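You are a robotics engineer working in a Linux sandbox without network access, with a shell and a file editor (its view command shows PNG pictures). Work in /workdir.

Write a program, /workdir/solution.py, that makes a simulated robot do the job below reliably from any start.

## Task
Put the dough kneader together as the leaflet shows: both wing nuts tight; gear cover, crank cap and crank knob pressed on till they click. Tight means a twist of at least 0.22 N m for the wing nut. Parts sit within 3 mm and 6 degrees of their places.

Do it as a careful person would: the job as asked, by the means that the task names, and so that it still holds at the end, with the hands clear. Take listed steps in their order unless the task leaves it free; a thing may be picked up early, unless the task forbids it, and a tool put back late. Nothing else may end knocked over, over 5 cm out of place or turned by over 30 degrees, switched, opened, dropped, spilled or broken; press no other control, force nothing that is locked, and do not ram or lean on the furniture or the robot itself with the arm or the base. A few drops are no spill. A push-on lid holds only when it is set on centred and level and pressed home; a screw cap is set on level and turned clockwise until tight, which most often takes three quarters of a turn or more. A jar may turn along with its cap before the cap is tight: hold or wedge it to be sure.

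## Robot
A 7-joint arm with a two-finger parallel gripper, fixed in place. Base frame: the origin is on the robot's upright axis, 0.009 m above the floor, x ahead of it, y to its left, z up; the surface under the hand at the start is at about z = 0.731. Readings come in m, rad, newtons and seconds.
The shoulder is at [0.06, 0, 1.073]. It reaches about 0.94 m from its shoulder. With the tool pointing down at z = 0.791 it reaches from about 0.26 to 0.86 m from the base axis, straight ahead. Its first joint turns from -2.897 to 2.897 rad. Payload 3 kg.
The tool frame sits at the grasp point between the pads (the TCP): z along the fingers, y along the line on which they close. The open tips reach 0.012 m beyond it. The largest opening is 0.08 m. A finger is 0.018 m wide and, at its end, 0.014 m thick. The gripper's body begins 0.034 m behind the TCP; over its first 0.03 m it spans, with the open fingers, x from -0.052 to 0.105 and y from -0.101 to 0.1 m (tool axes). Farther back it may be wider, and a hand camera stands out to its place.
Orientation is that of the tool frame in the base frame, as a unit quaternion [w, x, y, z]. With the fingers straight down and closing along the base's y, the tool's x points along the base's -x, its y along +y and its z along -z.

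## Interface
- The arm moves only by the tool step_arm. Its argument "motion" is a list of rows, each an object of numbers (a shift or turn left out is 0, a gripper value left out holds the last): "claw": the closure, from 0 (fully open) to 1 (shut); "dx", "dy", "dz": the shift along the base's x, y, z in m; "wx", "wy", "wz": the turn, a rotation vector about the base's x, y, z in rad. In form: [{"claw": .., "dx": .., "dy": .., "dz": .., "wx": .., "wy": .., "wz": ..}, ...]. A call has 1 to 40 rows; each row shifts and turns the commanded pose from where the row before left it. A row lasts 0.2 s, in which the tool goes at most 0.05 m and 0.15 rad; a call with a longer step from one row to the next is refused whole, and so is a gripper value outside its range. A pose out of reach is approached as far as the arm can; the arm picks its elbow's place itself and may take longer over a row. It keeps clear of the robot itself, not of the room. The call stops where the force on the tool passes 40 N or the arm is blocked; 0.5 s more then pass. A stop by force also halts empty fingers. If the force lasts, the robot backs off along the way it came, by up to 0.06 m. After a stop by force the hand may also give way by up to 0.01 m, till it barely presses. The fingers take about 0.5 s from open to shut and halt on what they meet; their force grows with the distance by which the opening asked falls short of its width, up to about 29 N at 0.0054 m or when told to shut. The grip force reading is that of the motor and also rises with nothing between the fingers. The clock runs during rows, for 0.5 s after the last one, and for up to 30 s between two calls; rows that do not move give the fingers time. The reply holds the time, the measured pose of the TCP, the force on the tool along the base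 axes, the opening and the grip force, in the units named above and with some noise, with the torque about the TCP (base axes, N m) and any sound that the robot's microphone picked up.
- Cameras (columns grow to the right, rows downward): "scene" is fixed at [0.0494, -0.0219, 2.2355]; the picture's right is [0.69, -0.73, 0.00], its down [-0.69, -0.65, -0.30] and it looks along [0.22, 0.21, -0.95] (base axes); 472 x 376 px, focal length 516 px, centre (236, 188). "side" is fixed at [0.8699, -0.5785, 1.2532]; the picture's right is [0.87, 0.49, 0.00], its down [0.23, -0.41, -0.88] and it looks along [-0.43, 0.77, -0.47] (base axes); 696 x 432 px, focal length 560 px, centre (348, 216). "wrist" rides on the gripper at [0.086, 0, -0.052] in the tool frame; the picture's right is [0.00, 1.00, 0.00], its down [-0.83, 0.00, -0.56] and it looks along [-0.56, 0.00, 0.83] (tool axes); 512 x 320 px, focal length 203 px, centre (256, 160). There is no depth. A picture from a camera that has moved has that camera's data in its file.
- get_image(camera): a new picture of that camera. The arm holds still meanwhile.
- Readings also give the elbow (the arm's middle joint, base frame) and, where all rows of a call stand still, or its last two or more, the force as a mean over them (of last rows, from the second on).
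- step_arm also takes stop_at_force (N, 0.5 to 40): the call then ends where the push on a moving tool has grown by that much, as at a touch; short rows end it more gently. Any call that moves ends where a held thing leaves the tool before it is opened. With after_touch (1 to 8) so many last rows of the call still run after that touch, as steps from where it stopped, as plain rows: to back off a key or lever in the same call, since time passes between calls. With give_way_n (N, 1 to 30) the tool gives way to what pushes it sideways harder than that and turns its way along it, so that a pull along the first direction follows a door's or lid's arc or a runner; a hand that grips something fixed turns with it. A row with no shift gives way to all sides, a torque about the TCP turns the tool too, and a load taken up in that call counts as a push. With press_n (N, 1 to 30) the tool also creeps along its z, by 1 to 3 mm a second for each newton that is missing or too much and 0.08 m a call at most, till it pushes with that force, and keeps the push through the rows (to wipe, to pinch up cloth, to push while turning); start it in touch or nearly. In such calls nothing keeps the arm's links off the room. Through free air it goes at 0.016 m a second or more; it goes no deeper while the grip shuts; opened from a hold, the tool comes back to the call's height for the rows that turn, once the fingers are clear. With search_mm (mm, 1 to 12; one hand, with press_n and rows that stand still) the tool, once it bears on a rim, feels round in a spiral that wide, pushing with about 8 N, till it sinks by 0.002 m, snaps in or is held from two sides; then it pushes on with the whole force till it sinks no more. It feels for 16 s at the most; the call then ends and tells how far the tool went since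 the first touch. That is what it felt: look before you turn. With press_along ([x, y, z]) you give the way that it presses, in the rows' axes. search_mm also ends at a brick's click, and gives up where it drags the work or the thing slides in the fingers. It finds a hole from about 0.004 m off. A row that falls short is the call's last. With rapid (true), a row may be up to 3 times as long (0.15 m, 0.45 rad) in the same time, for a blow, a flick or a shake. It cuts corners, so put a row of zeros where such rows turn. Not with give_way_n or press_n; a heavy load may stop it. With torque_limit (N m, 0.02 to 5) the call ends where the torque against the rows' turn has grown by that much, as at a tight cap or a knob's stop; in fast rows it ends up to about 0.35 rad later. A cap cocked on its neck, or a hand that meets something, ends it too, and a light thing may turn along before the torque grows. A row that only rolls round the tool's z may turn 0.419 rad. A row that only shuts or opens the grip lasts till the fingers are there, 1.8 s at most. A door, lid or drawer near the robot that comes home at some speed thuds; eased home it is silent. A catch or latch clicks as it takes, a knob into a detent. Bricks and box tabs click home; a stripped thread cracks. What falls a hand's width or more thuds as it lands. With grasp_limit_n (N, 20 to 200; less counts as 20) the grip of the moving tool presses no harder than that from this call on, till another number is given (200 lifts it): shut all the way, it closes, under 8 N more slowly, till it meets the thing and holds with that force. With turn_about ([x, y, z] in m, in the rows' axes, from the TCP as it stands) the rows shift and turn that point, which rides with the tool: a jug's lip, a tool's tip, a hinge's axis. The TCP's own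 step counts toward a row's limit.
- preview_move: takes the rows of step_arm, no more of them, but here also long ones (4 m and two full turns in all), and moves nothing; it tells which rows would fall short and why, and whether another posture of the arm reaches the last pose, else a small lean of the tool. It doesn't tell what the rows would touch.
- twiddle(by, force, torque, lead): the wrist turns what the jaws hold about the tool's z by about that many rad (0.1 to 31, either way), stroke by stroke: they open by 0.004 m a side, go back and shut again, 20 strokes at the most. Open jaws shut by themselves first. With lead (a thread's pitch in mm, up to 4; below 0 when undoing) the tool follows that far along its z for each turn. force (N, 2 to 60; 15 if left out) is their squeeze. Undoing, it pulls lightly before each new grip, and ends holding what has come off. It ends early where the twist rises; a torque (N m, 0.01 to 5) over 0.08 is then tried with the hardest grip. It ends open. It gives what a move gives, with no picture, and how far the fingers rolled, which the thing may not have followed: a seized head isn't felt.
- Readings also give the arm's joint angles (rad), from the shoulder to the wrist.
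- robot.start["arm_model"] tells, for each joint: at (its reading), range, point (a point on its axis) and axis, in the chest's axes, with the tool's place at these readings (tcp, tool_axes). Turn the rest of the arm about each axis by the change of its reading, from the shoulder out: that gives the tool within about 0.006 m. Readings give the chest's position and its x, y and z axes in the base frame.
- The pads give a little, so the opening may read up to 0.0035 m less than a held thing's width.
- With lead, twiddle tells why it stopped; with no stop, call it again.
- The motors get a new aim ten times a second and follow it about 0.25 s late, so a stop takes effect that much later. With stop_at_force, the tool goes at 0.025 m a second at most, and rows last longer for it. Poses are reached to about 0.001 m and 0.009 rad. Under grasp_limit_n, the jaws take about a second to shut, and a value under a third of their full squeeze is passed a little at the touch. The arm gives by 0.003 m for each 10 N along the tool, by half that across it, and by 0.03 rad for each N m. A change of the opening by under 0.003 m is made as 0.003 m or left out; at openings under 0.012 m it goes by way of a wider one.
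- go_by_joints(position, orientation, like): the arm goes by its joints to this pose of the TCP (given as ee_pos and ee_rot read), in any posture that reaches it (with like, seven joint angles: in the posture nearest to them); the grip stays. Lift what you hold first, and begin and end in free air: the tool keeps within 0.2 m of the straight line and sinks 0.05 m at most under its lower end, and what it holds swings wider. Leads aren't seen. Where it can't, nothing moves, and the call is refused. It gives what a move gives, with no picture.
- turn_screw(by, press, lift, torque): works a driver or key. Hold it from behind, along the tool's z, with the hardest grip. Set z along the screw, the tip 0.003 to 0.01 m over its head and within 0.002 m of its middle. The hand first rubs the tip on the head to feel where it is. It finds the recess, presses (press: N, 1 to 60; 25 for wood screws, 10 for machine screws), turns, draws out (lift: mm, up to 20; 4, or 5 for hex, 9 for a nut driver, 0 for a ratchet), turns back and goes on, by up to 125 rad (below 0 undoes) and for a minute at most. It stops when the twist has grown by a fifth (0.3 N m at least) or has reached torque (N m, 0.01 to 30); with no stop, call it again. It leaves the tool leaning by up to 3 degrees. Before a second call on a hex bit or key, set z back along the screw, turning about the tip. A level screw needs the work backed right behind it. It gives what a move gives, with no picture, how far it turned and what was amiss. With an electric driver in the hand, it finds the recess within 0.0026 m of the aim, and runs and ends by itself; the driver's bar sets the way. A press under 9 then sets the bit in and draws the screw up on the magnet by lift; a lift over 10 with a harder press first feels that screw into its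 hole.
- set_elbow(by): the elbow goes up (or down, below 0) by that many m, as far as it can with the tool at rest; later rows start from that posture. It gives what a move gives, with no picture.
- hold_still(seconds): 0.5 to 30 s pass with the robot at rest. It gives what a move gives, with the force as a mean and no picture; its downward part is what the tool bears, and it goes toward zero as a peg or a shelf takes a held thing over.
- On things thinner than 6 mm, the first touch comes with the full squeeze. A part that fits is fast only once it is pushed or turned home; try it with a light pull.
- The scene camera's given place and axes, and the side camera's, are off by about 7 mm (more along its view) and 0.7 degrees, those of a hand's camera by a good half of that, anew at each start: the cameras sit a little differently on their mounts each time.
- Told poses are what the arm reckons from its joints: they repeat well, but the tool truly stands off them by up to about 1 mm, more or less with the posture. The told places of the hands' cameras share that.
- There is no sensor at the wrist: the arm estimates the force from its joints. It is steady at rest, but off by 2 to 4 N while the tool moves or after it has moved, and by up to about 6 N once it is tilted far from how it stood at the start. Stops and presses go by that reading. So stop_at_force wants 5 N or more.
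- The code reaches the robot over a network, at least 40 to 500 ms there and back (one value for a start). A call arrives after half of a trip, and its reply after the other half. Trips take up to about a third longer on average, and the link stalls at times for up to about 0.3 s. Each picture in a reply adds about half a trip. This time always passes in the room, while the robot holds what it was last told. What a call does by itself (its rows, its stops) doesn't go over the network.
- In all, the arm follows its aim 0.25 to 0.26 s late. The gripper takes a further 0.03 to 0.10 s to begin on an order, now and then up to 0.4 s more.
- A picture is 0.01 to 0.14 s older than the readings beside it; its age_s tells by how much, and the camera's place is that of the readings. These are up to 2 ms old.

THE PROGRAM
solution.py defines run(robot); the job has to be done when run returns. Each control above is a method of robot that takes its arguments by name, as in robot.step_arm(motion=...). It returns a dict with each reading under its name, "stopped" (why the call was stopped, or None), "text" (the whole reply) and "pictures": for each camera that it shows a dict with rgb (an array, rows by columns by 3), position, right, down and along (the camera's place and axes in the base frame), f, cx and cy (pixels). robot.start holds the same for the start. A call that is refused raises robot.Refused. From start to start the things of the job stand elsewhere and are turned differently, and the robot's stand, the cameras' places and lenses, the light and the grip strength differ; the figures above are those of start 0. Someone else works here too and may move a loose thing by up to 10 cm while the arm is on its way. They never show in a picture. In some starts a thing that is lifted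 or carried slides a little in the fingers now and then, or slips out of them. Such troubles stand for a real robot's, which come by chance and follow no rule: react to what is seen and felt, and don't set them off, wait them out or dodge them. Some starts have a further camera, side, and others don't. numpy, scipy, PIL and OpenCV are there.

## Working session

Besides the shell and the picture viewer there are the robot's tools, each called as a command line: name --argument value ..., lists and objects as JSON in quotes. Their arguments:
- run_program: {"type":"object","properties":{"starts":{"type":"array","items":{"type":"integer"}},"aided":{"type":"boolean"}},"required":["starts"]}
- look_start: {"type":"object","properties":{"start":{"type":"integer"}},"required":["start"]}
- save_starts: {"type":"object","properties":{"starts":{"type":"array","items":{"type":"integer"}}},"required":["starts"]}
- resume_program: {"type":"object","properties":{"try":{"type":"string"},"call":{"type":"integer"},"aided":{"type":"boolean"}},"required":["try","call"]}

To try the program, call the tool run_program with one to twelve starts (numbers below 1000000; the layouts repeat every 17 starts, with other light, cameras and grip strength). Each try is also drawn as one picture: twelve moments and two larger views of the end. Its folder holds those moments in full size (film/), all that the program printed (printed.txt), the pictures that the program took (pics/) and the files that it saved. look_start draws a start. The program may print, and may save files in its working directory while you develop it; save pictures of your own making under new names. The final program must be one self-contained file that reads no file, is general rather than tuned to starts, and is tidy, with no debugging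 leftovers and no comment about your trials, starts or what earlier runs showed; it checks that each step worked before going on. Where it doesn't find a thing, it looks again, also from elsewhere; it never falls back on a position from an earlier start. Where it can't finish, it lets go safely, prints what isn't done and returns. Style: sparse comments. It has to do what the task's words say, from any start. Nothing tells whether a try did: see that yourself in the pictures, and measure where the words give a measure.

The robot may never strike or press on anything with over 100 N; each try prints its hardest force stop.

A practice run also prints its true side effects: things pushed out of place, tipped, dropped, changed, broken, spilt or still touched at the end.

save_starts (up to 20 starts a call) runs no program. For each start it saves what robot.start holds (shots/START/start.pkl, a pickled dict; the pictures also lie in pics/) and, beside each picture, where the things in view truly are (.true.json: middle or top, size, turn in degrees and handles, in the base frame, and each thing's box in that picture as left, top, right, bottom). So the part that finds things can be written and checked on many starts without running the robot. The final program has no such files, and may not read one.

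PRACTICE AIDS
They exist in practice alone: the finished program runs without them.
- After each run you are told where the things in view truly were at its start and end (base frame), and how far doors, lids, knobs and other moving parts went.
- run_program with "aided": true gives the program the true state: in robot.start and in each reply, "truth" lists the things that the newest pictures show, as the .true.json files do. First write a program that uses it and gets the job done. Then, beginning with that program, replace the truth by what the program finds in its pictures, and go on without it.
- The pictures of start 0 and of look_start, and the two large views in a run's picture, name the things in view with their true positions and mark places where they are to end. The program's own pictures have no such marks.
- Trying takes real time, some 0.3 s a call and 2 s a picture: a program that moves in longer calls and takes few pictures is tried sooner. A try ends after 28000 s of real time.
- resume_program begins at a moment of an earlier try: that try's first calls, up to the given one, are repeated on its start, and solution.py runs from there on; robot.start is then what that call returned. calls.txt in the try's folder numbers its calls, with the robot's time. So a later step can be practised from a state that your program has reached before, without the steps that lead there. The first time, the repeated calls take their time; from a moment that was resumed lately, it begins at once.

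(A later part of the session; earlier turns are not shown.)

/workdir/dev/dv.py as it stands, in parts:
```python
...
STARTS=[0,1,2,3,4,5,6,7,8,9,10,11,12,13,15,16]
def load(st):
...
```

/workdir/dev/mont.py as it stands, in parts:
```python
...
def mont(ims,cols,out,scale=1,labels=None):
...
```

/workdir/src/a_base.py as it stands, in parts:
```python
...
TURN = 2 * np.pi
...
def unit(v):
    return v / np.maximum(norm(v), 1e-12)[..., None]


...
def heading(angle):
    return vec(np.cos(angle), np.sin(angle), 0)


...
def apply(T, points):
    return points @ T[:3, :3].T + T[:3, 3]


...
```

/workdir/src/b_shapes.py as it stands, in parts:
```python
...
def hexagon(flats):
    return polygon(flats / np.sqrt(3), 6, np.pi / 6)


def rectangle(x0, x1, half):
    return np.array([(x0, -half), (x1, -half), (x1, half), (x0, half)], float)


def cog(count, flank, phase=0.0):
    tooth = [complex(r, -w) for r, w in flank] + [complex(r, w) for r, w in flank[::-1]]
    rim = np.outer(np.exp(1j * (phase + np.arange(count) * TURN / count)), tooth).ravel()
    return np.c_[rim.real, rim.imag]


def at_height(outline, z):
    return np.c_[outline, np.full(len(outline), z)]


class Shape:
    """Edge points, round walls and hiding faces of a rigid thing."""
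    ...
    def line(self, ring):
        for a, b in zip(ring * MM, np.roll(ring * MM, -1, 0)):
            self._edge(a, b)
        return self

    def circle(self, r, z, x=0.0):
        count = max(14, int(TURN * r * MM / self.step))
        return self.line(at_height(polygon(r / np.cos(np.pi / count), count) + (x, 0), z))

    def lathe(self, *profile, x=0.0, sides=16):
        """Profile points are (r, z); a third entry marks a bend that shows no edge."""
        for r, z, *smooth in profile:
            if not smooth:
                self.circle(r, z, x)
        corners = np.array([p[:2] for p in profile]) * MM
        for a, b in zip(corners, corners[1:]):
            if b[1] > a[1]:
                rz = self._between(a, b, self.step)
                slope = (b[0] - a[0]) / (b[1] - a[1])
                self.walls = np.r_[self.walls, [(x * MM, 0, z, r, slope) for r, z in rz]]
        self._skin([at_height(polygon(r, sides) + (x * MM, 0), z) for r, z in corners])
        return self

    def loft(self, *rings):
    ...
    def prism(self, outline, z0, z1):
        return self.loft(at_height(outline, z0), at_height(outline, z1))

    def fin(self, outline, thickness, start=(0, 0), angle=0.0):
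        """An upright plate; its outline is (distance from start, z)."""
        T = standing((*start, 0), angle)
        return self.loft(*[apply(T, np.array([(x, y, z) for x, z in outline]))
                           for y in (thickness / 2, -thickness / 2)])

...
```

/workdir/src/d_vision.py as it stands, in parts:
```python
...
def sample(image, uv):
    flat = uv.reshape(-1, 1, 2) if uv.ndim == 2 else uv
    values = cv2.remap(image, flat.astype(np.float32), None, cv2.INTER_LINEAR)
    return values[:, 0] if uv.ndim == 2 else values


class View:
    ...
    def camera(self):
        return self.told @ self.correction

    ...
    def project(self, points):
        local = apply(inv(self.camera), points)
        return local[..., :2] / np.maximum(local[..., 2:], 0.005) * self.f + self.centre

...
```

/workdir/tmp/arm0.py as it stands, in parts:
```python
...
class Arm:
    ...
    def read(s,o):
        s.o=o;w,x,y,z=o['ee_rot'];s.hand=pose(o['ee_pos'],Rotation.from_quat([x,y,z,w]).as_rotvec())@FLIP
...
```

```bash
cd /workdir && cat src/c_parts.py src/d_vision.py
```

```text
POST_X, PIN_X, ROD_X, DRIPPER_X, CRANK_ARM = 120, 33, -56, 76, 64
DECK = 18
BRIDGE_TOP = 131
POST_TOP = 142.6


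def post_shape(shape, x):
    return shape.lathe((4, DECK), (4, 129), (4, POST_TOP - 1.2), (2.8, POST_TOP), x=x)


def base_shape():
    quarter = np.array([(140, 40), (138, 47.5), (131, 54.5), (66, 83), (56, 85)])
    half = np.r_[quarter, quarter[::-1] * (-1, 1)]
    shape = Shape(3).prism(np.r_[half, -half], 3, DECK)
    shape.lathe((62, DECK), (62, DECK + 4), (58, DECK + 4), (58, DECK), sides=32)
    return post_shape(post_shape(shape, POST_X), -POST_X)


def bridge_shape():
    shape = Shape(2.5).prism(rectangle(-135, 135, 29), 0, 8).lathe((4, 8), (4, 28), (3, 29), x=PIN_X)
    for x, r in ((-POST_X, 4.6), (ROD_X, 4.6), (0, 10.2), (DRIPPER_X, 6), (POST_X, 4.6)):
        shape.circle(r, 8, x)
    return shape


def blade_shape():
    shape = Shape(1.2).lathe((11, 20), (11, 50)).line(at_height(hexagon(11), 50))
    for angle in np.arange(3) * TURN / 3:
        shape.fin([(13, 0), (33, 0), (33, 24), (13, 24)], 3.5, angle=angle)
        shape.fin([(0, 0), (21, 0), (23, 2), (23, 20), (21, 22), (0, 24)], 3.5, 33 * heading(angle)[:2], angle + 0.5)
    return shape


def nut_shape():
    shape = Shape(0.7).lathe((8, 0), (8, 9)).circle(4.5, 9).circle(4.5, 0)
    for angle in (0, np.pi):
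        shape.fin([(7.5, 2), (14, 5), (18, 12), (17.5, 17), (15, 18), (11, 16), (7.5, 9)], 3.6, angle=angle)
    return shape


SHAPES = dict(
    base=base_shape(), bridge=bridge_shape(), blade=blade_shape(), nut=nut_shape(),
    post=post_shape(Shape(1), 0),
    bowl=Shape(3).lathe((56, 0), (62, 6, 0), (82, 88, 0), (84.5, 89, 0), (84.5, 90), (81, 90), (61, 8), (55, 3), sides=40).lathe((3.5, 3), (3.5, 16), (2.5, 17)),
    shaft=Shape(1).lathe((11, 0), (11, 20)).loft(at_height(hexagon(10), 20), at_height(hexagon(10), 128), at_height(hexagon(8), 130)),
    sleeve=Shape(1.2).lathe((10, 0), (10, 105)).circle(4.7, 105).circle(4.7, 0),
    washer=Shape(0.6).lathe((8, 0), (8, 1.6)).circle(4.3, 1.6).circle(4.3, 0),
    bush=Shape(0.8).lathe((9.7, 0), (9.7, 8), (13, 8), (13, 15.2), (12.2, 16)).circle(6.1, 16).circle(6.1, 0),
    gear=Shape(1).prism(cog(22, [(19.5, 1.8), (22, 1.3), (24, 0.5)]), 0, 8).lathe((11, 8), (11, 18)).line(at_height(hexagon(11), 18)).line(at_height(hexagon(11), 0)),
    pinion=Shape(0.7).prism(cog(10, [(7.5, 1.2), (10, 1.3), (12, 0.5)], TURN / 20), 0, 16).lathe((7.5, 16), (7.5, 35)).prism(hexagon(10), 35, 48).lathe((3.5, 48), (3.5, 56), (2.7, 57)),
    cover=Shape(1.5).prism(rectangle(-28, 49, 28), 0, 34).circle(8.2, 34, PIN_X),
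    dripper=Shape(1).lathe((4, 0), (5.5, 4, 0), (5.5, 14), (16.5, 15), (17, 44), (15.5, 44), (15, 17, 0), sides=24),
    rod=Shape(1).lathe((4, 0), (4, 65), (9, 65), (9, 79), (7, 81)),
    crank=Shape(0.9).lathe((11, 0), (11, 12)).line(at_height(hexagon(10.8), 12)).line(at_height(hexagon(10.8), 0)).prism(rectangle(8, CRANK_ARM, 7), 0, 8).lathe((8, 0), (8, 8), (4, 8), (4, 26), (3, 27), x=CRANK_ARM),
    knob=Shape(1).lathe((9, 0), (10, 9, 0), (13, 19, 0), (13, 25, 0), (9, 30)),
    cap=Shape(0.7).lathe((9, 0), (9, 9), (6, 12)),
)


# ---------------------------------------------------------------- pictures and fitting

def box_corners(low, high):
    return np.array([(x, y, z) for x in (low[0], high[0]) for y in (low[1], high[1]) for z in (low[2], high[2])])


def finger_boxes(opening):
    """Boxes (hand frame) round the pads and fingers."""
    half = opening / 2 / MM
    one = [((-9.5, half - 0.5, -12), (9.5, half + 14.5, 9)), ((-10.5, half + 2, 9), (10.5, half + 21, 20)),
           ((-11, half, 20), (11, half + 27, 45))]
    other = [((a[0], -b[1], a[2]), (b[0], -a[1], b[2])) for a, b in one]
    return np.array(one + other) * MM


def sample(image, uv):
    flat = uv.reshape(-1, 1, 2) if uv.ndim == 2 else uv
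    values = cv2.remap(image, flat.astype(np.float32), None, cv2.INTER_LINEAR)
    return values[:, 0] if uv.ndim == 2 else values


class View:
    """A picture with its camera; correction is shared by all pictures of one camera."""

    def __init__(self, picture, correction, opening=None):
        axes = np.c_[picture["right"], picture["down"], picture["along"]]
        self.told = pose(picture["position"], Rotation.from_matrix(axes).as_rotvec())
        self.hand = self.told @ inv(MOUNT)
        self.correction, self.f = correction, picture["f"]
        self.centre = vec(picture["cx"], picture["cy"]) - 0.5
        self.rgb = np.ascontiguousarray(picture["rgb"], np.uint8)
        self.free = np.zeros(self.rgb.shape[:2], np.uint8)
        self.free[3:-3, 3:-3] = 255
        self.covers = []
        self._slopes = None
        if opening is not None:
            self.free[-14:] = 0
            for low, high in finger_boxes(opening):
                uv = self.project(apply(self.hand, box_corners(low - 0.7 * MM, high + 0.7 * MM)))
                cv2.fillConvexPoly(self.free, cv2.convexHull(np.round(uv).astype(np.int32)), 0)

    @property
    def camera(self):
        return self.told @ self.correction

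    @property
    def slopes(self):
        """Colour gradients along the columns and the rows."""
        if self._slopes is None:
            r, g, b = cv2.split(self.rgb.astype(np.float32))
            image = cv2.GaussianBlur(cv2.merge([(r + g + b) / 3, (r - g) * 0.7, ((r + g) / 2 - b) * 0.6]), (0, 0), 0.6)
            self._slopes = [cv2.Scharr(image, cv2.CV_32F, 1 - k, k, scale=1 / 32) for k in (0, 1)]
        return self._slopes

    def project(self, points):
        local = apply(inv(self.camera), points)
        return local[..., :2] / np.maximum(local[..., 2:], 0.005) * self.f + self.centre

    def on_level(self, uv, z):
        camera = self.camera
        rays = np.c_[(uv - self.centre) / self.f, np.ones(len(uv))] @ camera[:3, :3].T
        return camera[:3, 3] + rays * ((z - camera[2, 3]) / np.minimum(rays[:, 2:], -1e-3))


class Outline:
    """The edges of a shape that one view shows."""
    WEAK = 2.5

    def __init__(self, shape, T, view):
        self.view = view
        eye = view.camera[:3, 3]
        points, tangents = shape.edges(apply(inv(T), eye))
        world = apply(T, points)
        keep = sample(view.free, view.project(world)) == 255 if len(points) else np.zeros(0, bool)
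        for other, place in view.covers:
            if other is not shape and keep.any():
                keep[keep] = ~other.hides(apply(inv(place), world[keep]), apply(inv(place), eye))
        self.points, self.tangents = points[keep], tangents[keep]

    def draw(self, T):
        uv = self.view.project(apply(T, self.points))
        way = self.view.project(apply(T, self.points + self.tangents * 1e-4)) - uv
        length = norm(way)
        return uv, unit(way)[:, ::-1] * (1, -1), length / max(length.max(), 1e-9)

    def strength(self, uv, normals):
        """Gradient across the edge, and from 0 to 1 how much it looks like one."""
        gx, gy = (sample(slope, uv) for slope in self.view.slopes)
        nx, ny = normals[..., :1].astype(np.float32), normals[..., 1:].astype(np.float32)
        across, along = ((gx * nx + gy * ny) ** 2).sum(-1), ((gy * nx - gx * ny) ** 2).sum(-1)
        return np.sqrt(across), across / (across + 4 * along + self.WEAK ** 2)

    def support(self, T):
        uv, normals, weight = self.draw(T)
        return (self.strength(uv, normals)[1] * weight).sum(), weight.sum()

    def search(self, T, reach):
        self.uv, self.normals, self.weight = self.draw(T)
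        steps = np.arange(-np.ceil(reach) - 1, np.ceil(reach) + 1.5)
        slope, quality = self.strength(self.uv[:, None] + steps[:, None] * self.normals[:, None], self.normals[:, None])
        before, here, after = slope[:, :-2], slope[:, 1:-1], slope[:, 2:]
        peak = (here > before) & (here >= after)
        self.offsets = steps[1:-1] + peak * 0.5 * (after - before) / np.maximum(2 * here - before - after, 1e-6)
        self.quality = quality[:, 1:-1] * peak

    def pull(self, T, sigma):
        """Jacobians for the shape's and the camera's twist, residuals and weights."""
        relative = inv(self.view.camera) @ T
        local = apply(relative, self.points)
        flat = local[:, :2] / local[:, 2:]
        moved = ((flat * self.view.f + self.view.centre - self.uv) * self.normals).sum(1)
        gaps = self.offsets - moved[:, None]
        votes = self.quality * np.exp(-0.5 * (gaps / sigma) ** 2)
        total = votes.sum(1) + 1e-9
        grade = np.c_[self.normals, -(self.normals * flat).sum(1)] * self.view.f / local[:, 2:]
        own = grade @ relative[:3, :3]
        return (np.c_[own, np.cross(self.points, own)], -np.c_[grade, np.cross(local, grade)],
                (votes * gaps).sum(1) / total, self.weight * total / (total + 0.25))


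def outlines(shape, T, views):
    return [line for line in (Outline(shape, T, view) for view in views) if len(line.points) > 5]


def match(lines, T):
    """From 0 to 1: how much of the expected edges the pictures show."""
    found, expected = np.sum([(0, 1e-6)] + [line.support(T) for line in lines], 0)
    return found / expected


def fit(shape, T, views, slack, sigmas=(2.5, 1.5, 1.0, 0.7), about=None):
    """Moves T till the edges agree. slack is the doubt (mm, degrees) along the axes of the frame about."""
    pivot = np.eye(4) if about is None else inv(T) @ about
    carry = np.kron(np.eye(2), pivot[:3, :3])
    carry[:3, 3:] = np.cross(pivot[:3, 3], pivot[:3, :3].T).T
    prior = 1 / (vec(*slack) * np.repeat((MM, np.pi / 180), 3) + 1e-7) ** 2
    first, lines = T @ pivot, []
    for stage, sigma in enumerate(sigmas):
        if stage % 2 == 0:
            lines = outlines(shape, T, views)
        for line in lines:
            line.search(T, 2.5 * sigma)
        for _ in range(4):
            drift = inv(first) @ T @ pivot
            H, g = np.diag(prior), -prior * np.r_[drift[:3, 3], turn_of(drift)]
            for line in lines:
                J, _, gap, weight = line.pull(T, sigma)
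                J, weight = J @ carry, weight * 0.2 / sigma ** 2
                H, g = H + (J.T * weight) @ J / 1.5, g + J.T @ (weight * gap)
            step = np.linalg.solve(H, g)
            T = T @ pivot @ pose(step[:3], step[3:]) @ inv(pivot)
    return T, match(lines, T)


def calibrate(correction, groups, sigmas):
    """Fits the camera's seat together with level things, given as [shape, pose, views]; both in place."""
    size = 6 + 6 * len(groups)
    damping = np.r_[np.full(3, 1e4), np.full(3, 1e4), np.tile((1, 1, 1, 1e7, 1e7, 1), len(groups))]
    for sigma in sigmas:
        lines = [outlines(*group) for group in groups]
        for group, its_lines in zip(groups, lines):
            for line in its_lines:
                line.search(group[1], 2.5 * sigma)
        for _ in range(5):
            H, g = np.diag(damping), np.zeros(size)
            for k, its_lines in enumerate(lines):
                index = np.r_[6 * k + 6:6 * k + 12, 0:6]
                for line in its_lines:
                    own, seat, gap, weight = line.pull(groups[k][1], sigma)
                    J = np.c_[own, seat]
                    H[np.ix_(index, index)] += (J.T * weight) @ J
                    g[index] += J.T @ (weight * gap)
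            steps = 1.5 * np.linalg.solve(H, g).reshape(-1, 2, 3)
            correction[:] = correction @ pose(*steps[0])
            for group, step in zip(groups, steps[1:]):
                group[1] = group[1] @ pose(*step)
```

```bash
cd /workdir && cat dev/dv.py dev/param.py dev/mont.py tmp/arm0.py tmp/c5.py tmp/d1.py solution.py
```

```text
import os;os.environ['OMP_NUM_THREADS']='1';os.environ['OPENBLAS_NUM_THREADS']='1'
import sys,glob,pickle,time;sys.path.insert(0,'/workdir/dev')
from mont import mont
for f in sorted(glob.glob('/workdir/src/*.py')): exec(compile(open(f).read(),f,'exec'))
np.set_printoptions(precision=2,suppress=True,linewidth=200)
def show(T): return f"{T[:3,3]*1000} yaw {np.degrees(yaw_of(T)):.1f} tilt {np.degrees(norm(tilt_of(T))):.1f}"
def over(shape,T,v,size=380,pad=1.15,draw=True,focus=None):
    uv=v.project(apply(T,shape.cloud if focus is None else focus));c=(uv.min(0)+uv.max(0))/2;h=max((uv.max(0)-uv.min(0)).max()/2*pad,8);k=size/2/h
    M=np.array([[-k,0,size/2+k*c[0]],[0,-k,size/2+k*c[1]]])
    im=cv2.warpAffine(v.rgb[:,:,::-1].copy(),M,(size,size),flags=cv2.INTER_CUBIC)
    if draw:
        o=Outline(shape,T,v)
        for p in v.project(apply(T,o.points)):
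            q=M@[*p,1];cv2.circle(im,(int(q[0]*16),int(q[1]*16)),12,(255,0,255),-1,cv2.LINE_AA,4)
    return im
def truthT(t): return standing(vec(*t['centre'][:2],t['foot_top_z'][0]),np.radians(t['yaw']))
STARTS=[0,1,2,3,4,5,6,7,8,9,10,11,12,13,15,16]
def load(st):
    S=pickle.load(open(glob.glob(f'/workdir/runs/00[67]_start{st}/shots.pkl')[0],'rb'));C=np.eye(4)
    V=[View(s['pic'],C,0.08) for s in S];T={t['name']:truthT(t) for t in S[0]['truth']}
    g=[[SHAPES['bridge'],T['kneader bridge'],V[14:23]]];calibrate(C,g,(8,5,3,2,1,.7,.7))
    th={}
    for s in S:
        for t in s['truth']: th[(t['name'],round(t['centre'][0],2),round(t['centre'][1],2))]=t
    return V,T,list(th.values()),C
from dv import *
import dv
class Tape: on=None;i=0;rec=[]
def cnt(n):
    if Tape.on=='rec': Tape.rec.append(n)
    if Tape.on=='play': n=Tape.rec[Tape.i];Tape.i+=1
    return n
class PS(Shape):
    def _between(self,a,b,step):
        c=max(1,int(round(norm(b-a)/step)))
        if step==self.step: c=cnt(c)
        return a+np.outer((np.arange(c)+.5)/c,b-a)
    def circle(self,r,z,x=0.):
        c=cnt(max(14,int(TURN*r*MM/self.step)));return self.line(at_height(polygon(r/np.cos(np.pi/c),c)+(x,0),z))
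    def allp(self,eye):
        way=eye-self.walls[:,:3];r,s=self.walls[:,3],self.walls[:,4]
        c=np.clip((r+s*way[:,2])/np.maximum(norm(way[:,:2]),1e-6),-1,1);P=[self.points]
        for side in (-1,1):
            a=np.arctan2(way[:,1],way[:,0])+side*np.arccos(c);P.append(self.walls[:,:3]+np.c_[np.cos(a),np.sin(a),0*a]*r[:,None])
        return np.vstack(P)
from scipy.spatial import cKDTree
def refine(fn,par,groups,slack=(9,9,9,.1,.1,9),sigmas=(2,1.5,1.5,1,1,.7,.7,.7,.5,.5),pr=2):
    names=list(par);x=np.array([par[n] for n in names],float);x0=x.copy();n=len(x);T0=[g[0].copy() for g in groups]
    for sg in sigmas:
        Tape.on='rec';Tape.rec=[];sh=fn(**dict(zip(names,x)));D=[]
        for k in range(n):
            Tape.on='play';Tape.i=0;y=x.copy();y[k]+=1e-3;D.append(fn(**dict(zip(names,y))))
        Tape.on=None
        N=n+6*len(groups);H=np.zeros((N,N));g=np.zeros(N);H[:n,:n]=np.eye(n)/pr**2;g[:n]=(x0-x)/pr**2
        for gi,gr in enumerate(groups):
            T,V=gr[:2];ix=np.r_[0:n,n+6*gi:n+6*gi+6];p=1/(vec(*(gr[2] if len(gr)>2 else slack))*np.repeat((MM,np.pi/180),3)+1e-7)**2;d=inv(T0[gi])@T
            H[ix[n:],ix[n:]]+=p;g[ix[n:]]-=p*np.r_[d[:3,3],turn_of(d)]
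            for L in outlines(sh,T,V):
                L.search(T,2.5*sg);J,_,gap,w=L.pull(T,sg);eye=apply(inv(T),L.view.camera[:3,3]);P=sh.allp(eye);i=cKDTree(P).query(L.points)[1]
                J=np.c_[np.array([((d.allp(eye)-P)[i]*J[:,:3]).sum(1)/1e-3 for d in D]).T,J];w=w/sg**2
                H[np.ix_(ix,ix)]+=(J.T*w)@J/1.3;g[ix]+=J.T@(w*gap)
        s=np.linalg.solve(H,g);x+=s[:n]
        for gi,gr in enumerate(groups): gr[0]=gr[0]@pose(*s[n+6*gi:n+6*gi+6].reshape(2,3))
    sd=np.sqrt(np.diag(np.linalg.inv(H)))
    print(' '.join(f'{a}={b:.2f}'+('?' if c>.25 else '') for a,b,c in zip(names,x,sd)))
    for t,gr in zip(T0,groups): print('    ',show(inv(t)@gr[0]),'m %.2f'%match(outlines(sh,gr[0],gr[1]),gr[0]))
    return sh
import cv2,numpy as np,sys,pickle
def mont(ims,cols,out,scale=1,labels=None):
    ims=[cv2.resize(i,None,fx=scale,fy=scale,interpolation=cv2.INTER_CUBIC) if scale!=1 else i.copy() for i in ims]
    H=max(i.shape[0] for i in ims);W=max(i.shape[1] for i in ims)
    rows=(len(ims)+cols-1)//cols
    o=np.zeros((rows*H,cols*W,3),np.uint8)
    for k,i in enumerate(ims):
        r,c=divmod(k,cols);o[r*H:r*H+i.shape[0],c*W:c*W+i.shape[1]]=i
        if labels: cv2.putText(o,str(labels[k]),(c*W+3,r*H+14),0,0.5,(0,255,255),1,cv2.LINE_AA)
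    cv2.imwrite(out,o)
if __name__=='__main__':
    mont([cv2.imread(f) for f in sys.argv[3:]],int(sys.argv[1]),'/workdir/tmp/a.png',float(sys.argv[2]),[f.split('/')[-1][:-4] for f in sys.argv[3:]])
import pickle,time
class Arm:
    def __init__(s,robot):
        s.robot=robot;s.read(robot.start);s.aim=s.hand.copy();s.shots=[]
    def read(s,o):
        s.o=o;w,x,y,z=o['ee_rot'];s.hand=pose(o['ee_pos'],Rotation.from_quat([x,y,z,w]).as_rotvec())@FLIP
    def co(s,T):
        p=T[:3,3];b=bearing(p);return np.r_[radius(p),b,p[2],b+0.785+wrap(yaw_of(T)-b-0.785),tilt_of(T)]
    def move(s,T,v=0.08,w=0.33):
        a,b=s.co(s.aim),s.co(T);d=b-a
        n=int(np.ceil(max(norm(d[:3]*[1,max(a[0],b[0]),1])/v,norm(d[3:])/w,1)))
        rows=[]
        for k in list(range(1,n+1))+[n,n,n]:
            c=a+d*k/n;N=standing(SHOULDER*[1,1,0]+c[0]*heading(c[1])+UP*c[2],c[3],c[4:])
            rows.append(dict(zip(('dx','dy','dz','wx','wy','wz'),map(float,np.r_[N[:3,3]-s.aim[:3,3],turn_of(N@inv(s.aim))]))));s.aim=N
        s.read(s.robot.step_arm(motion=rows,rapid=True))
        e=inv(s.aim)@s.hand
        if s.o['stopped'] or norm(e[:3,3])>.002: print('STOP',s.o['stopped'],e[:3,3],s.o['joint angles']);s.aim=s.hand.copy()
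    def shot(s,name):
        o=s.robot.get_image(camera='wrist')
        s.shots.append(dict(name=name,pic=o['pictures']['wrist'],truth=o.get('truth'),hand=s.hand,q=s.o['joint angles'],width=s.o['grip_width']))
    def save(s): pickle.dump(s.shots,open('shots.pkl','wb'))
import sys;sys.path.insert(0,'/workdir/dev')
from param import *
H=at_height;I=[];D={s:load(s) for s in (1,4,5,7,8,15,16)}
def near(V,p,n): return sorted([v for v in V if sample(v.free,v.project(p[None]))[0]==255],key=lambda v:norm(v.camera[:3,3]-p))[:n]
def do(name,fn,par,Ts,n=6,sl=(9,9,.3,.1,.1,9),sig=(2,2,1.5,1.5,1,1,1,.7,.7,.7),ks=(0,1),pr=2,sz=390):
    G=[];sh=fn(**par)
    for s,T in Ts:
        V=near(D[s][0],T[:3,3]+UP*.02,n);T2,m=fit(sh,T,V,sl,(6,4,2.5,1.5,1));G.append([T2,V]);print('  init',show(inv(T)@T2))
    print(name,end=': ');sh=refine(fn,par,G,sl,sig,pr)
    for k in ks: I.append(over(sh,G[0][0],G[0][1][k],sz))
def blade(z0,r0,r1,zb,zt,L,an,c,t,zb2,zt2,a0):
    s=PS(1.2).lathe((11,z0),(11,50)).line(H(hexagon(10.2),50))
    for a in np.arange(3)*TURN/3+a0/30:
        s.fin([(r0,zb),(r1,zb),(r1,zt),(r0,zt)],t,angle=a)
        s.fin([(0,zb),(L-c,zb2),(L,zb2+c),(L,zt2-c),(L-c,zt2),(0,zt)],t,r1*heading(a)[:2],a+an/20)
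    return s
do('blade',blade,dict(z0=20,r0=13,r1=36,zb=0,zt=26,L=21,an=9,c=3,t=3.5,zb2=0,zt2=23,a0=0),[(s,D[s][1]['dough blade']@shift(-.0085,.0025)) for s in (4,7,15)],ks=(0,1,2,3),sig=(4,4,3,3,2,2,1.5,1.5,1,1,1,.7,.7))
def nut(r,r2,h,ri,t,z0,x1,z1,x2,z2,x3,z3,x4,z4,x5,z5,z6):
    s=PS(.7).lathe((r,0),(r2,h)).circle(ri,h)
    for a in (0,np.pi): s.fin([(7.5,z0),(x1,z1),(x2,z2),(x3,z3),(x4,z4),(x5,z5),(7.5,z6)],t,angle=a)
    return s
do('nut',nut,dict(r=8,r2=7.5,h=10,ri=4.2,t=3.6,z0=2,x1=14,z1=5,x2=18,z2=12,x3=17.5,z3=17,x4=15,z4=18,x5=11,z5=16,z6=9),[(4,truthT(t)) for t in D[4][2] if t['name']=='wing nut'],ks=(0,1,2),sig=(1.5,1.5,1,1,1,.7,.7),pr=1)
do('knob',lambda r0,r1,r2,r3,r4,h,z3:PS(1).lathe((r0,0),(r1,9,0),(r2,20,0),(r3,z3,0),(r4,h)),dict(r0=9,r1=10,r2=13,r3=13,r4=9,h=32,z3=27),[(s,D[s][1]['brass bush']@shift(-.115)) for s in (7,15,16)])
do('cover',lambda a,b,w,h,r:PS(1.5).prism(rectangle(a,b,w),0,h).circle(r,h,PIN_X),dict(a=-28,b=49,w=28,h=33,r=8.2),[(s,D[s][1]['brass bush']@shift(-.1,.135)) for s in (7,15,16)],ks=(0,2))
do('bowl',lambda r0,z0,r1,r2,r3,h,r5,z5,pr,ph:PS(2).lathe((r0,z0),(r1,88,0),(r2,88.5,0),(r2,h),(r3,h),(r5,z5),sides=40).lathe((pr,z5),(pr,ph-1),(pr-1,ph)),dict(r0=68,z0=8,r1=82,r2=84.3,r3=81.5,h=90,r5=67,z5=9,pr=3.5,ph=22),[(s,D[s][1]['kneader bowl']) for s in (4,5,7,8,16)],n=9,ks=(0,3,5))
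def base(L,W,y1,x2,y2,x3,y3,x4,y4,x5,z0,d,ro,ri,h):
    q=np.array([(L,y1),(x2,y2),(x3,y3),(x4,y4),(x5,W)]);hf=np.r_[q,q[::-1]*(-1,1)]
    s=PS(3).prism(np.r_[hf,-hf],z0,d).lathe((ro,d),(ro,h),(ri,h),(ri,d),sides=32);return post_shape(post_shape(s,120),-120)
do('base',base,dict(L=140,W=85,y1=40,x2=138,y2=47.5,x3=131,y3=54.5,x4=66,y4=83,x5=56,z0=1,d=18,ro=63,ri=58,h=22),[(s,D[s][1]['kneader base']) for s in D],n=14,ks=(0,4),sl=(9,9,.1,.1,.1,9),sig=(1,1,.7,.7,.7,.7))
mont(I,4,'tmp/a.png')
print([t for s in STARTS for t in load(s)[2] if t['name'][:5] in('gear ','crank')])
import sys;sys.path.insert(0,'/workdir/dev')
from dv import *
import warnings;warnings.simplefilter('ignore')
I=[];N=[];L=[]
for st in STARTS:
    V,T,th,C=load(st);B=T['kneader base']
    x,y=np.meshgrid(np.arange(-.58,.62,.0015),np.arange(.42,-.24,-.0015));P=apply(B,np.dstack([x,y,x*0+.014]))
    ims=[]
    for v in V[:14]:
        uv=v.project(P);im=sample(v.rgb,uv).astype(np.float32);d=unit(v.camera[:3,3]-P)[...,2];im[(sample(v.free,uv)<255)|(d<.72)]=np.nan;ims.append(im)
    s=np.sort(ims,0);n=(~np.isnan(s)).sum(0,keepdims=True);M=np.nan_to_num(np.take_along_axis(s,np.maximum(n-1,0)//2,0)[0]);I.append(M.astype(np.uint8)[:,:,::-1].copy())
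    lg=np.log(M+8);m=cv2.GaussianBlur((((lg[...,1]-lg[...,2])>.6)&((lg[...,0]-lg[...,1])<.45)).astype(np.float32),(0,0),4)
    m[(y>.25)&(x<.22)]=0;m[y<-.21]=0
    for k in range(3):
        i=np.unravel_index(m.argmax(),m.shape);p=P[i];m[norm(P-p)<.025]=0
        if any(norm(p[:2]-t['centre'][:2])<.012 for t in th[:16]): continue
        for v in sorted([v for v in V if sample(v.free,v.project(p[None]))[0]==255],key=lambda v:norm(v.camera[:3,3]-p))[:2]:
            N.append(over(SHAPES['nut'],pose(p-UP*.01),v,190,1.3,False,np.array([[-.02,-.02,.01],[.02,.02,.01],[.02,-.02,.01],[-.02,.02,.01]])*.8));L.append(f'{st} {x[i]:.2f} {y[i]:.2f} r{radius(p):.2f}')
mont([I[k] for k in (0,1,6,7,9,10,11,14)],2,'tmp/a.png');mont(N,8,'tmp/b.png',1,L)
"""Assembles the dough kneader, steering by the hand camera and by touch."""
import cv2
import numpy as np
from scipy.ndimage import maximum_filter
from scipy.spatial.transform import Rotation

MM = 0.001
TURN = 2 * np.pi
UP = np.array([0.0, 0.0, 1.0])


# ---------------------------------------------------------------- poses

def vec(*values):
    return np.array(values, float)


def norm(v):
    return np.linalg.norm(v, axis=-1)


def unit(v):
    return v / np.maximum(norm(v), 1e-12)[..., None]


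def wrap(angle, period=TURN):
    return (angle + period / 2) % period - period / 2


def heading(angle):
    return vec(np.cos(angle), np.sin(angle), 0)


def pose(place=(0, 0, 0), turn=(0, 0, 0)):
    T = np.eye(4)
    T[:3, :3] = Rotation.from_rotvec(turn).as_matrix()
    T[:3, 3] = place
    return T


def shift(x=0.0, y=0.0, z=0.0):
    return pose((x, y, z))


def spin(angle):
    return pose(turn=(0, 0, angle))


def inv(T):
    return np.linalg.inv(T)


def apply(T, points):
    return points @ T[:3, :3].T + T[:3, 3]


def turn_of(T):
    return Rotation.from_matrix(T[:3, :3]).as_rotvec()


def tilt_of(T):
    """The shortest turn that takes the vertical to the frame's z."""
    axis = np.cross(UP, T[:3, 2])
    return unit(axis) * np.arctan2(norm(axis), T[2, 2])


def yaw_of(T):
    level = pose(turn=-tilt_of(T)) @ T
    return np.arctan2(level[1, 0], level[0, 0])


def standing(place, yaw=0.0, tilt=(0, 0, 0)):
    return pose(place, tilt) @ spin(yaw)


# A "hand" frame is the tool frame turned over: z up the fingers, x away from the camera.
FLIP = pose(turn=(0, np.pi, 0))
SHOULDER = vec(0.06, 0, 1.073)
MOUNT = np.array([[0, 0.82685, 0.56243, -0.0864],
                  [1, 0, 0, 0.0017],
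                  [0, 0.56243, -0.82685, 0.0537],
                  [0, 0, 0, 1]])


def bearing(place):
    return np.arctan2(place[1] - SHOULDER[1], place[0] - SHOULDER[0])


def radius(place):
    return norm(place[:2] - SHOULDER[:2])


def leaning(place, yaw, lean):
    """A hand whose fingers point ahead by the angle lean."""
    return standing(place, yaw) @ pose(turn=(0, -lean, 0))


def viewing(target, yaw, lean, distance):
    return leaning(target, yaw, lean) @ pose(-MOUNT[:3, 3] - MOUNT[:3, 2] * distance)


import pickle,time
class Arm:
    def __init__(s,robot):
        s.robot=robot;s.read(robot.start);s.aim=s.hand.copy();s.shots=[]
    def read(s,o):
        s.o=o;w,x,y,z=o['ee_rot'];s.hand=pose(o['ee_pos'],Rotation.from_quat([x,y,z,w]).as_rotvec())@FLIP
    def co(s,T):
        p=T[:3,3];b=bearing(p);return np.r_[radius(p),b,p[2],b+0.785+wrap(yaw_of(T)-b-0.785),tilt_of(T)]
    def move(s,T,v=0.08,w=0.33):
        a,b=s.co(s.aim),s.co(T);d=b-a
        n=int(np.ceil(max(norm(d[:3]*[1,max(a[0],b[0]),1])/v,norm(d[3:])/w,1)))
        rows=[]
        for k in list(range(1,n+1))+[n,n,n]:
            c=a+d*k/n;N=standing(SHOULDER*[1,1,0]+c[0]*heading(c[1])+UP*c[2],c[3],c[4:])
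            rows.append(dict(zip(('dx','dy','dz','wx','wy','wz'),map(float,np.r_[N[:3,3]-s.aim[:3,3],turn_of(N@inv(s.aim))]))));s.aim=N
        s.read(s.robot.step_arm(motion=rows,rapid=True))
        e=inv(s.aim)@s.hand
        if s.o['stopped'] or norm(e[:3,3])>.002: print('STOP',s.o['stopped'],e[:3,3],s.o['joint angles']);s.aim=s.hand.copy()
    def shot(s,name):
        o=s.robot.get_image(camera='wrist')
        s.shots.append(dict(name=name,pic=o['pictures']['wrist'],truth=o.get('truth'),hand=s.hand,q=s.o['joint angles'],width=s.o['grip_width']))
    def save(s): pickle.dump(s.shots,open('shots.pkl','wb'))
def run(robot):
    a=Arm(robot);t0=time.time()
    T={t['name']:standing(vec(*t['centre'][:2],t['foot_top_z'][0]),np.radians(t['yaw'])) for t in robot.start['truth']}
    B=T['kneader base']
    for x,y in ((0,.1),(-.2,.12),(-.42,.1),(-.48,-.1),(-.3,-.16),(-.12,-.16),(.06,-.16),(.24,-.16),(.45,-.15),(.52,.04),(.32,0),(.16,.02),(.22,.27),(.42,.25)):
        p=apply(B,vec(x,y,0));r=radius(p);out=r-np.clip(r-0.05,0.25,0.61)
        a.move(viewing(p,bearing(p),np.arctan2(out,0.3)-0.597,np.hypot(out,0.3)));a.shot('survey')
    p=apply(T['kneader bridge'],vec(0,0,.008))
    for yaw,lean,d in ((-1.57,0,.22),(-1.57,-.3,.15),(0,0,.14),(0,-.3,.17),(0,.25,.22),(1.57,0,.14),(1.57,-.4,.2),(3.0,0,.22),(3.0,-.5,.15)):
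        a.move(viewing(p,bearing(p)+yaw,lean,d));a.shot('cal')
    for n,p in (('knob',apply(T['brass bush'],vec(-.11,0,.08))),('blade',T['dough blade'][:3,3]+UP*.09)):
        a.move(pose(UP*(B[2,3]+.19-a.aim[2,3]))@a.aim)
        a.move(standing(vec(*p[:2],B[2,3]+.19),bearing(p)-1.57))
        for yaw in (-1.57,0,1.57,3):
            a.move(standing(p+UP*(0.035 if n=='knob' else 0.01),bearing(p)+yaw));a.shot(n)
    a.save()
```

View /workdir/start0/pics/000_side.png

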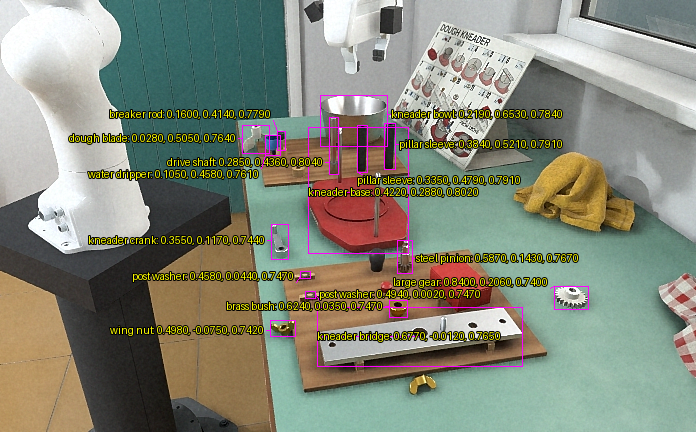

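```bash
cd /workdir && sed -i 's/n=9,ks=(0,3,5))/n=9,ks=(0,1,2))/; s/^print(\[t for s in STARTS.*$//' tmp/c5.py && time python3 tmp/c5.py 2>&1 | grep -v init
```

```text
blade: z0=20.66 r0=10.77 r1=35.33 zb=0.86 zt=28.86 L=23.76 an=9.77 c=2.69 t=3.99 zb2=1.07 zt2=22.37 a0=0.01?
     [ 0.01  0.   -0.45] yaw -0.9 tilt 0.2 m 0.80
     [-0.03  0.01 -0.53] yaw -0.9 tilt 0.1 m 0.80
     [ 0.02 -0.04 -0.64] yaw -0.9 tilt 0.1 m 0.78
nut: r=7.66 r2=7.77 h=9.52 ri=4.24 t=3.72 z0=0.97? x1=13.95? z1=4.45? x2=17.78 z2=12.49? x3=17.52 z3=15.62 x4=13.84? z4=17.69 x5=10.71 z5=17.15 z6=11.22?
     [-0.    0.03  0.23] yaw 0.2 tilt 0.0 m 0.63
     [-0.   -0.02  0.2 ] yaw -0.2 tilt 0.1 m 0.62
knob: r0=9.49 r1=9.90 r2=12.74 r3=12.95 r4=9.07 h=34.54 z3=28.88?
     [ 0.19  0.15 -0.38] yaw -0.0 tilt 0.0 m 0.83
     [ 0.24  0.09 -0.79] yaw -0.0 tilt 0.1 m 0.83
     [ 0.25  0.12 -0.96] yaw 0.0 tilt 0.1 m 0.79
cover: a=-29.63 b=51.06 w=28.87 h=30.71 r=7.95
     [-1.    1.06  0.87] yaw -0.3 tilt 0.2 m 0.92
     [-1.52  0.74  1.2 ] yaw -0.3 tilt 0.2 m 0.89
     [-1.64  0.97  0.87] yaw 0.0 tilt 0.2 m 0.90
bowl: r0=71.41 z0=10.09 r1=83.67 r2=84.49 r3=84.48 h=90.43 r5=69.51 z5=7.93 pr=3.00 ph=21.56?
     [-2.11 -1.09  0.4 ] yaw -0.0 tilt 1.0 m 0.78
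     [-0.39 -0.29 -0.42] yaw 0.0 tilt 0.3 m 0.79
     [ 1.1   0.4  -0.43] yaw -0.0 tilt 0.2 m 0.83
     [-0.06  0.17  0.19] yaw 0.0 tilt 0.1 m 0.81
     [1.51 1.46 0.32] yaw -0.0 tilt 0.5 m 0.74
base: L=139.52 W=84.50 y1=39.65? x2=136.63? y2=47.51? x3=130.27? y3=53.71 x4=65.93? y4=81.86? x5=54.65? z0=3.97 d=19.29 ro=62.40 ri=56.34 h=24.41
     [ 0.38  0.01 -0.39] yaw -0.0 tilt 0.1 m 0.84
     [0.18 0.21 0.62] yaw 0.1 tilt 0.1 m 0.83
     [ 0.49 -0.04  0.33] yaw -0.0 tilt 0.0 m 0.85
     [ 0.08 -0.21 -0.11] yaw -0.0 tilt 0.1 m 0.86
     [ 0.38 -0.1   0.19] yaw -0.0 tilt 0.1 m 0.83
     [ 0.46  0.02 -0.04] yaw -0.0 tilt 0.1 m 0.84
     [-0.04 -0.27 -0.43] yaw -0.0 tilt 0.1 m 0.85
real	0m14.936s
user	0m14.409s
sys	0m0.544s
```

View /workdir/tmp/a.png

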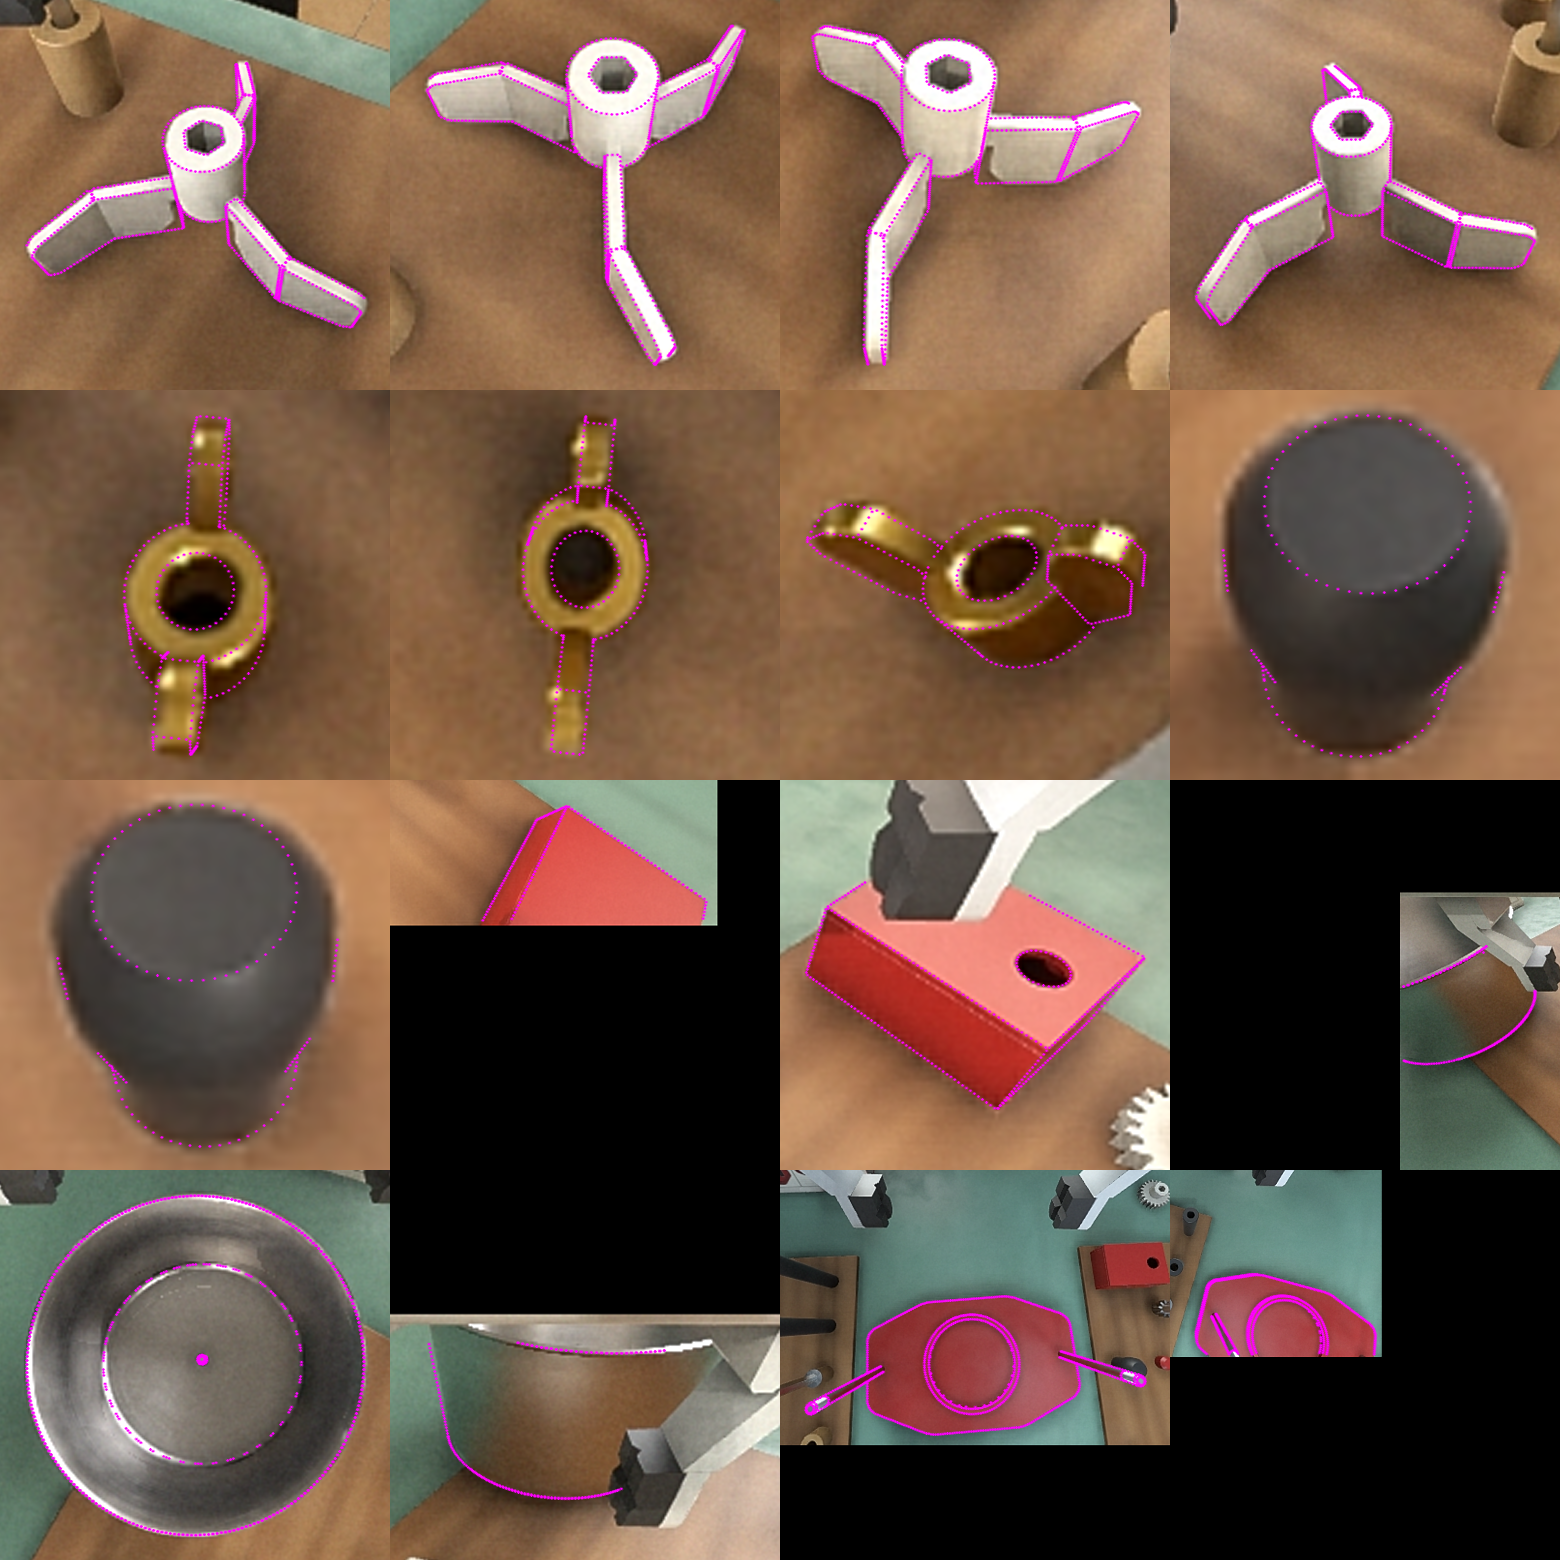

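```bash
cd /workdir && cat > src/c_parts.py <<'EOF'
POST_X, PIN_X, ROD_X, DRIPPER_X, CRANK_ARM = 120, 33, -56, 76, 64
DECK = 19
BRIDGE_TOP = 132
POST_TOP = 142.6


def post_shape(shape, x):
    return shape.lathe((4, DECK), (4, 129), (4, POST_TOP - 2), (3, POST_TOP), x=x)


def base_shape():
    quarter = np.array([(139.7, 39.7), (137, 47.5), (130.5, 54), (66, 82), (55, 84.7)])
    half = np.r_[quarter, quarter[::-1] * (-1, 1)]
    shape = Shape(3).prism(np.r_[half, -half], 4, DECK)
    shape.lathe((62.4, DECK), (62.4, DECK + 5), (56.4, DECK + 5), (56.4, DECK), sides=32)
    return post_shape(post_shape(shape, POST_X), -POST_X)


def bridge_shape():
    shape = Shape(2.5).prism(rectangle(-135, 135, 29), 0, 8).lathe((3.9, 8), (3.9, 28), (3, 29.5), x=PIN_X)
    for x, r in ((-POST_X, 4.6), (ROD_X, 4.5), (0, 10), (DRIPPER_X, 6), (POST_X, 4.6)):
        shape.circle(r, 8, x)
    return shape


def bowl_shape():
    shape = Shape(3).lathe((55, 0), (55, 6, 0), (70.8, 6), (84.5, 90.4), (82, 90.4), (69, 8), sides=40)
    return shape.lathe((3, 8), (3, 20.5), (2, 21.5))


def shaft_shape():
    rings = [at_height(hexagon(flats), z) for flats, z in ((10, 24), (10, 127), (7.4, 130))]
    return Shape(1).lathe((11, 0), (11, 24)).loft(*rings)


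def blade_shape():
    shape = Shape(1.2).lathe((11, 20.5), (11, 49.5)).socket(49.5).socket(20.5)
    for angle in np.arange(3) * TURN / 3 - 0.015:
        shape.fin([(11, 0.3), (35.3, 0.3), (35.3, 28.3), (11, 28.3)], 4, angle=angle)
        shape.fin([(0, 0.3), (21, 0.3), (23.8, 3), (23.8, 19), (21, 21.8), (0, 28.3)], 4,
                  35.3 * heading(angle)[:2], angle + 0.49)
    return shape


def nut_shape():
    shape = Shape(0.7).lathe((7.9, 0), (7.9, 9.8)).circle(4.3, 9.8).circle(4.3, 0)
    for angle in (0, np.pi):
        shape.fin([(7.5, 1), (14, 4.7), (17.8, 12.5), (17.5, 15.8), (13.8, 17.9), (10.7, 17.3), (7.5, 11.2)], 3.7,
                  angle=angle)
    return shape


def gear_shape():
    shape = Shape(1).prism(cog(22, [(19.7, 1.8), (22, 1.3), (24, 0.5)]), 0, 8)
    return shape.lathe((11, 8), (11, 18)).socket(18).socket(0)


def pinion_shape():
    shape = Shape(0.7).prism(cog(10, [(7.5, 1.2), (10, 1.3), (12, 0.5)], TURN / 20), 0, 16)
    return shape.lathe((7.4, 16), (7.4, 35)).prism(hexagon(10), 35, 48).lathe((3.5, 48), (3.5, 56), (2.7, 57))


def crank_shape():
    shape = Shape(0.9).lathe((11, 0), (11, 13)).socket(13).socket(0).prism(rectangle(8, CRANK_ARM, 7), 0, 8)
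    return shape.lathe((7.5, 0), (7.5, 8), (4, 8), (4, 26), (3, 27), x=CRANK_ARM)


SHAPES = dict(
    base=base_shape(), post=post_shape(Shape(1), 0), bridge=bridge_shape(), bowl=bowl_shape(), shaft=shaft_shape(),
    blade=blade_shape(), nut=nut_shape(), gear=gear_shape(), pinion=pinion_shape(), crank=crank_shape(),
    sleeve=Shape(1.2).lathe((9.9, 0), (9.9, 105)).circle(4.5, 105).circle(4.5, 0),
    washer=Shape(0.6).lathe((8, 0), (8, 1.6)).circle(4.3, 1.6).circle(4.3, 0),
    bush=Shape(0.8).lathe((9.5, 0), (9.7, 8), (13, 8), (13, 16)).circle(6, 16).circle(6, 0),
    cover=Shape(1.5).prism(rectangle(-29.6, 51, 28.9), 0, 31.5).circle(8, 31.5, PIN_X),
    dripper=Shape(1).lathe((3.7, 0), (5.5, 4, 0), (5.5, 17.5), (17, 17.5), (17.5, 44), (16.3, 44), (16, 19, 0), sides=24),
    rod=Shape(1).lathe((4, 0), (4, 65.5), (9, 65.5), (9, 79), (7, 81)),
    knob=Shape(1).lathe((9.5, 0), (9.9, 8.3, 0), (12.8, 19.3, 0), (13, 28.2, 0), (9, 33.9)),
    cap=Shape(0.7).lathe((9, 0), (9, 8.5), (6, 12)),
)
EOF
python3 - <<'EOF'
import re
s=open('/workdir/src/b_shapes.py').read()
s=s.replace('''    def lathe(self''','''    def socket(self, z):
        return self.line(at_height(hexagon(10.3), z))

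    def lathe(self''')
open('/workdir/src/b_shapes.py','w').write(s)
EOF
cat > tmp/e1.py <<'EOF'
import sys;sys.path.insert(0,'/workdir/dev')
from dv import *
import warnings;warnings.simplefilter('ignore')
I=[]
for st in (0,3,6,9,13,15):
    V,T,th,C=load(st);B=T['kneader base']
    x,y=np.meshgrid(np.arange(-.58,.62,.0015),np.arange(.42,-.24,-.0015));P=apply(B,np.dstack([x,y,x*0+.014]))
    ims=[]
    for v in V[:14]:
        uv=v.project(P);im=sample(v.rgb,uv).astype(np.float32);d=unit(v.camera[:3,3]-P)[...,2];im[(sample(v.free,uv)<255)|(d<.72)]=np.nan;ims.append(im)
    s=np.sort(ims,0);n=(~np.isnan(s)).sum(0,keepdims=True);M=np.nan_to_num(np.take_along_axis(s,np.maximum(n-1,0)//2,0)[0]);I.append(M.astype(np.uint8)[:,:,::-1].copy())
mont(I,2,'tmp/a.png')
print({t['name'] for s in STARTS for t in load(s)[2]})
EOF
python3 tmp/e1.py
```

```text
{'dough blade', 'post washer', 'steel pinion', 'water dripper', 'gear cover', 'brass bush', 'large gear', 'breaker rod', 'drive shaft', 'pillar sleeve', 'kneader base', 'kneader crank', 'kneader bowl', 'kneader bridge', 'wing nut'}
```

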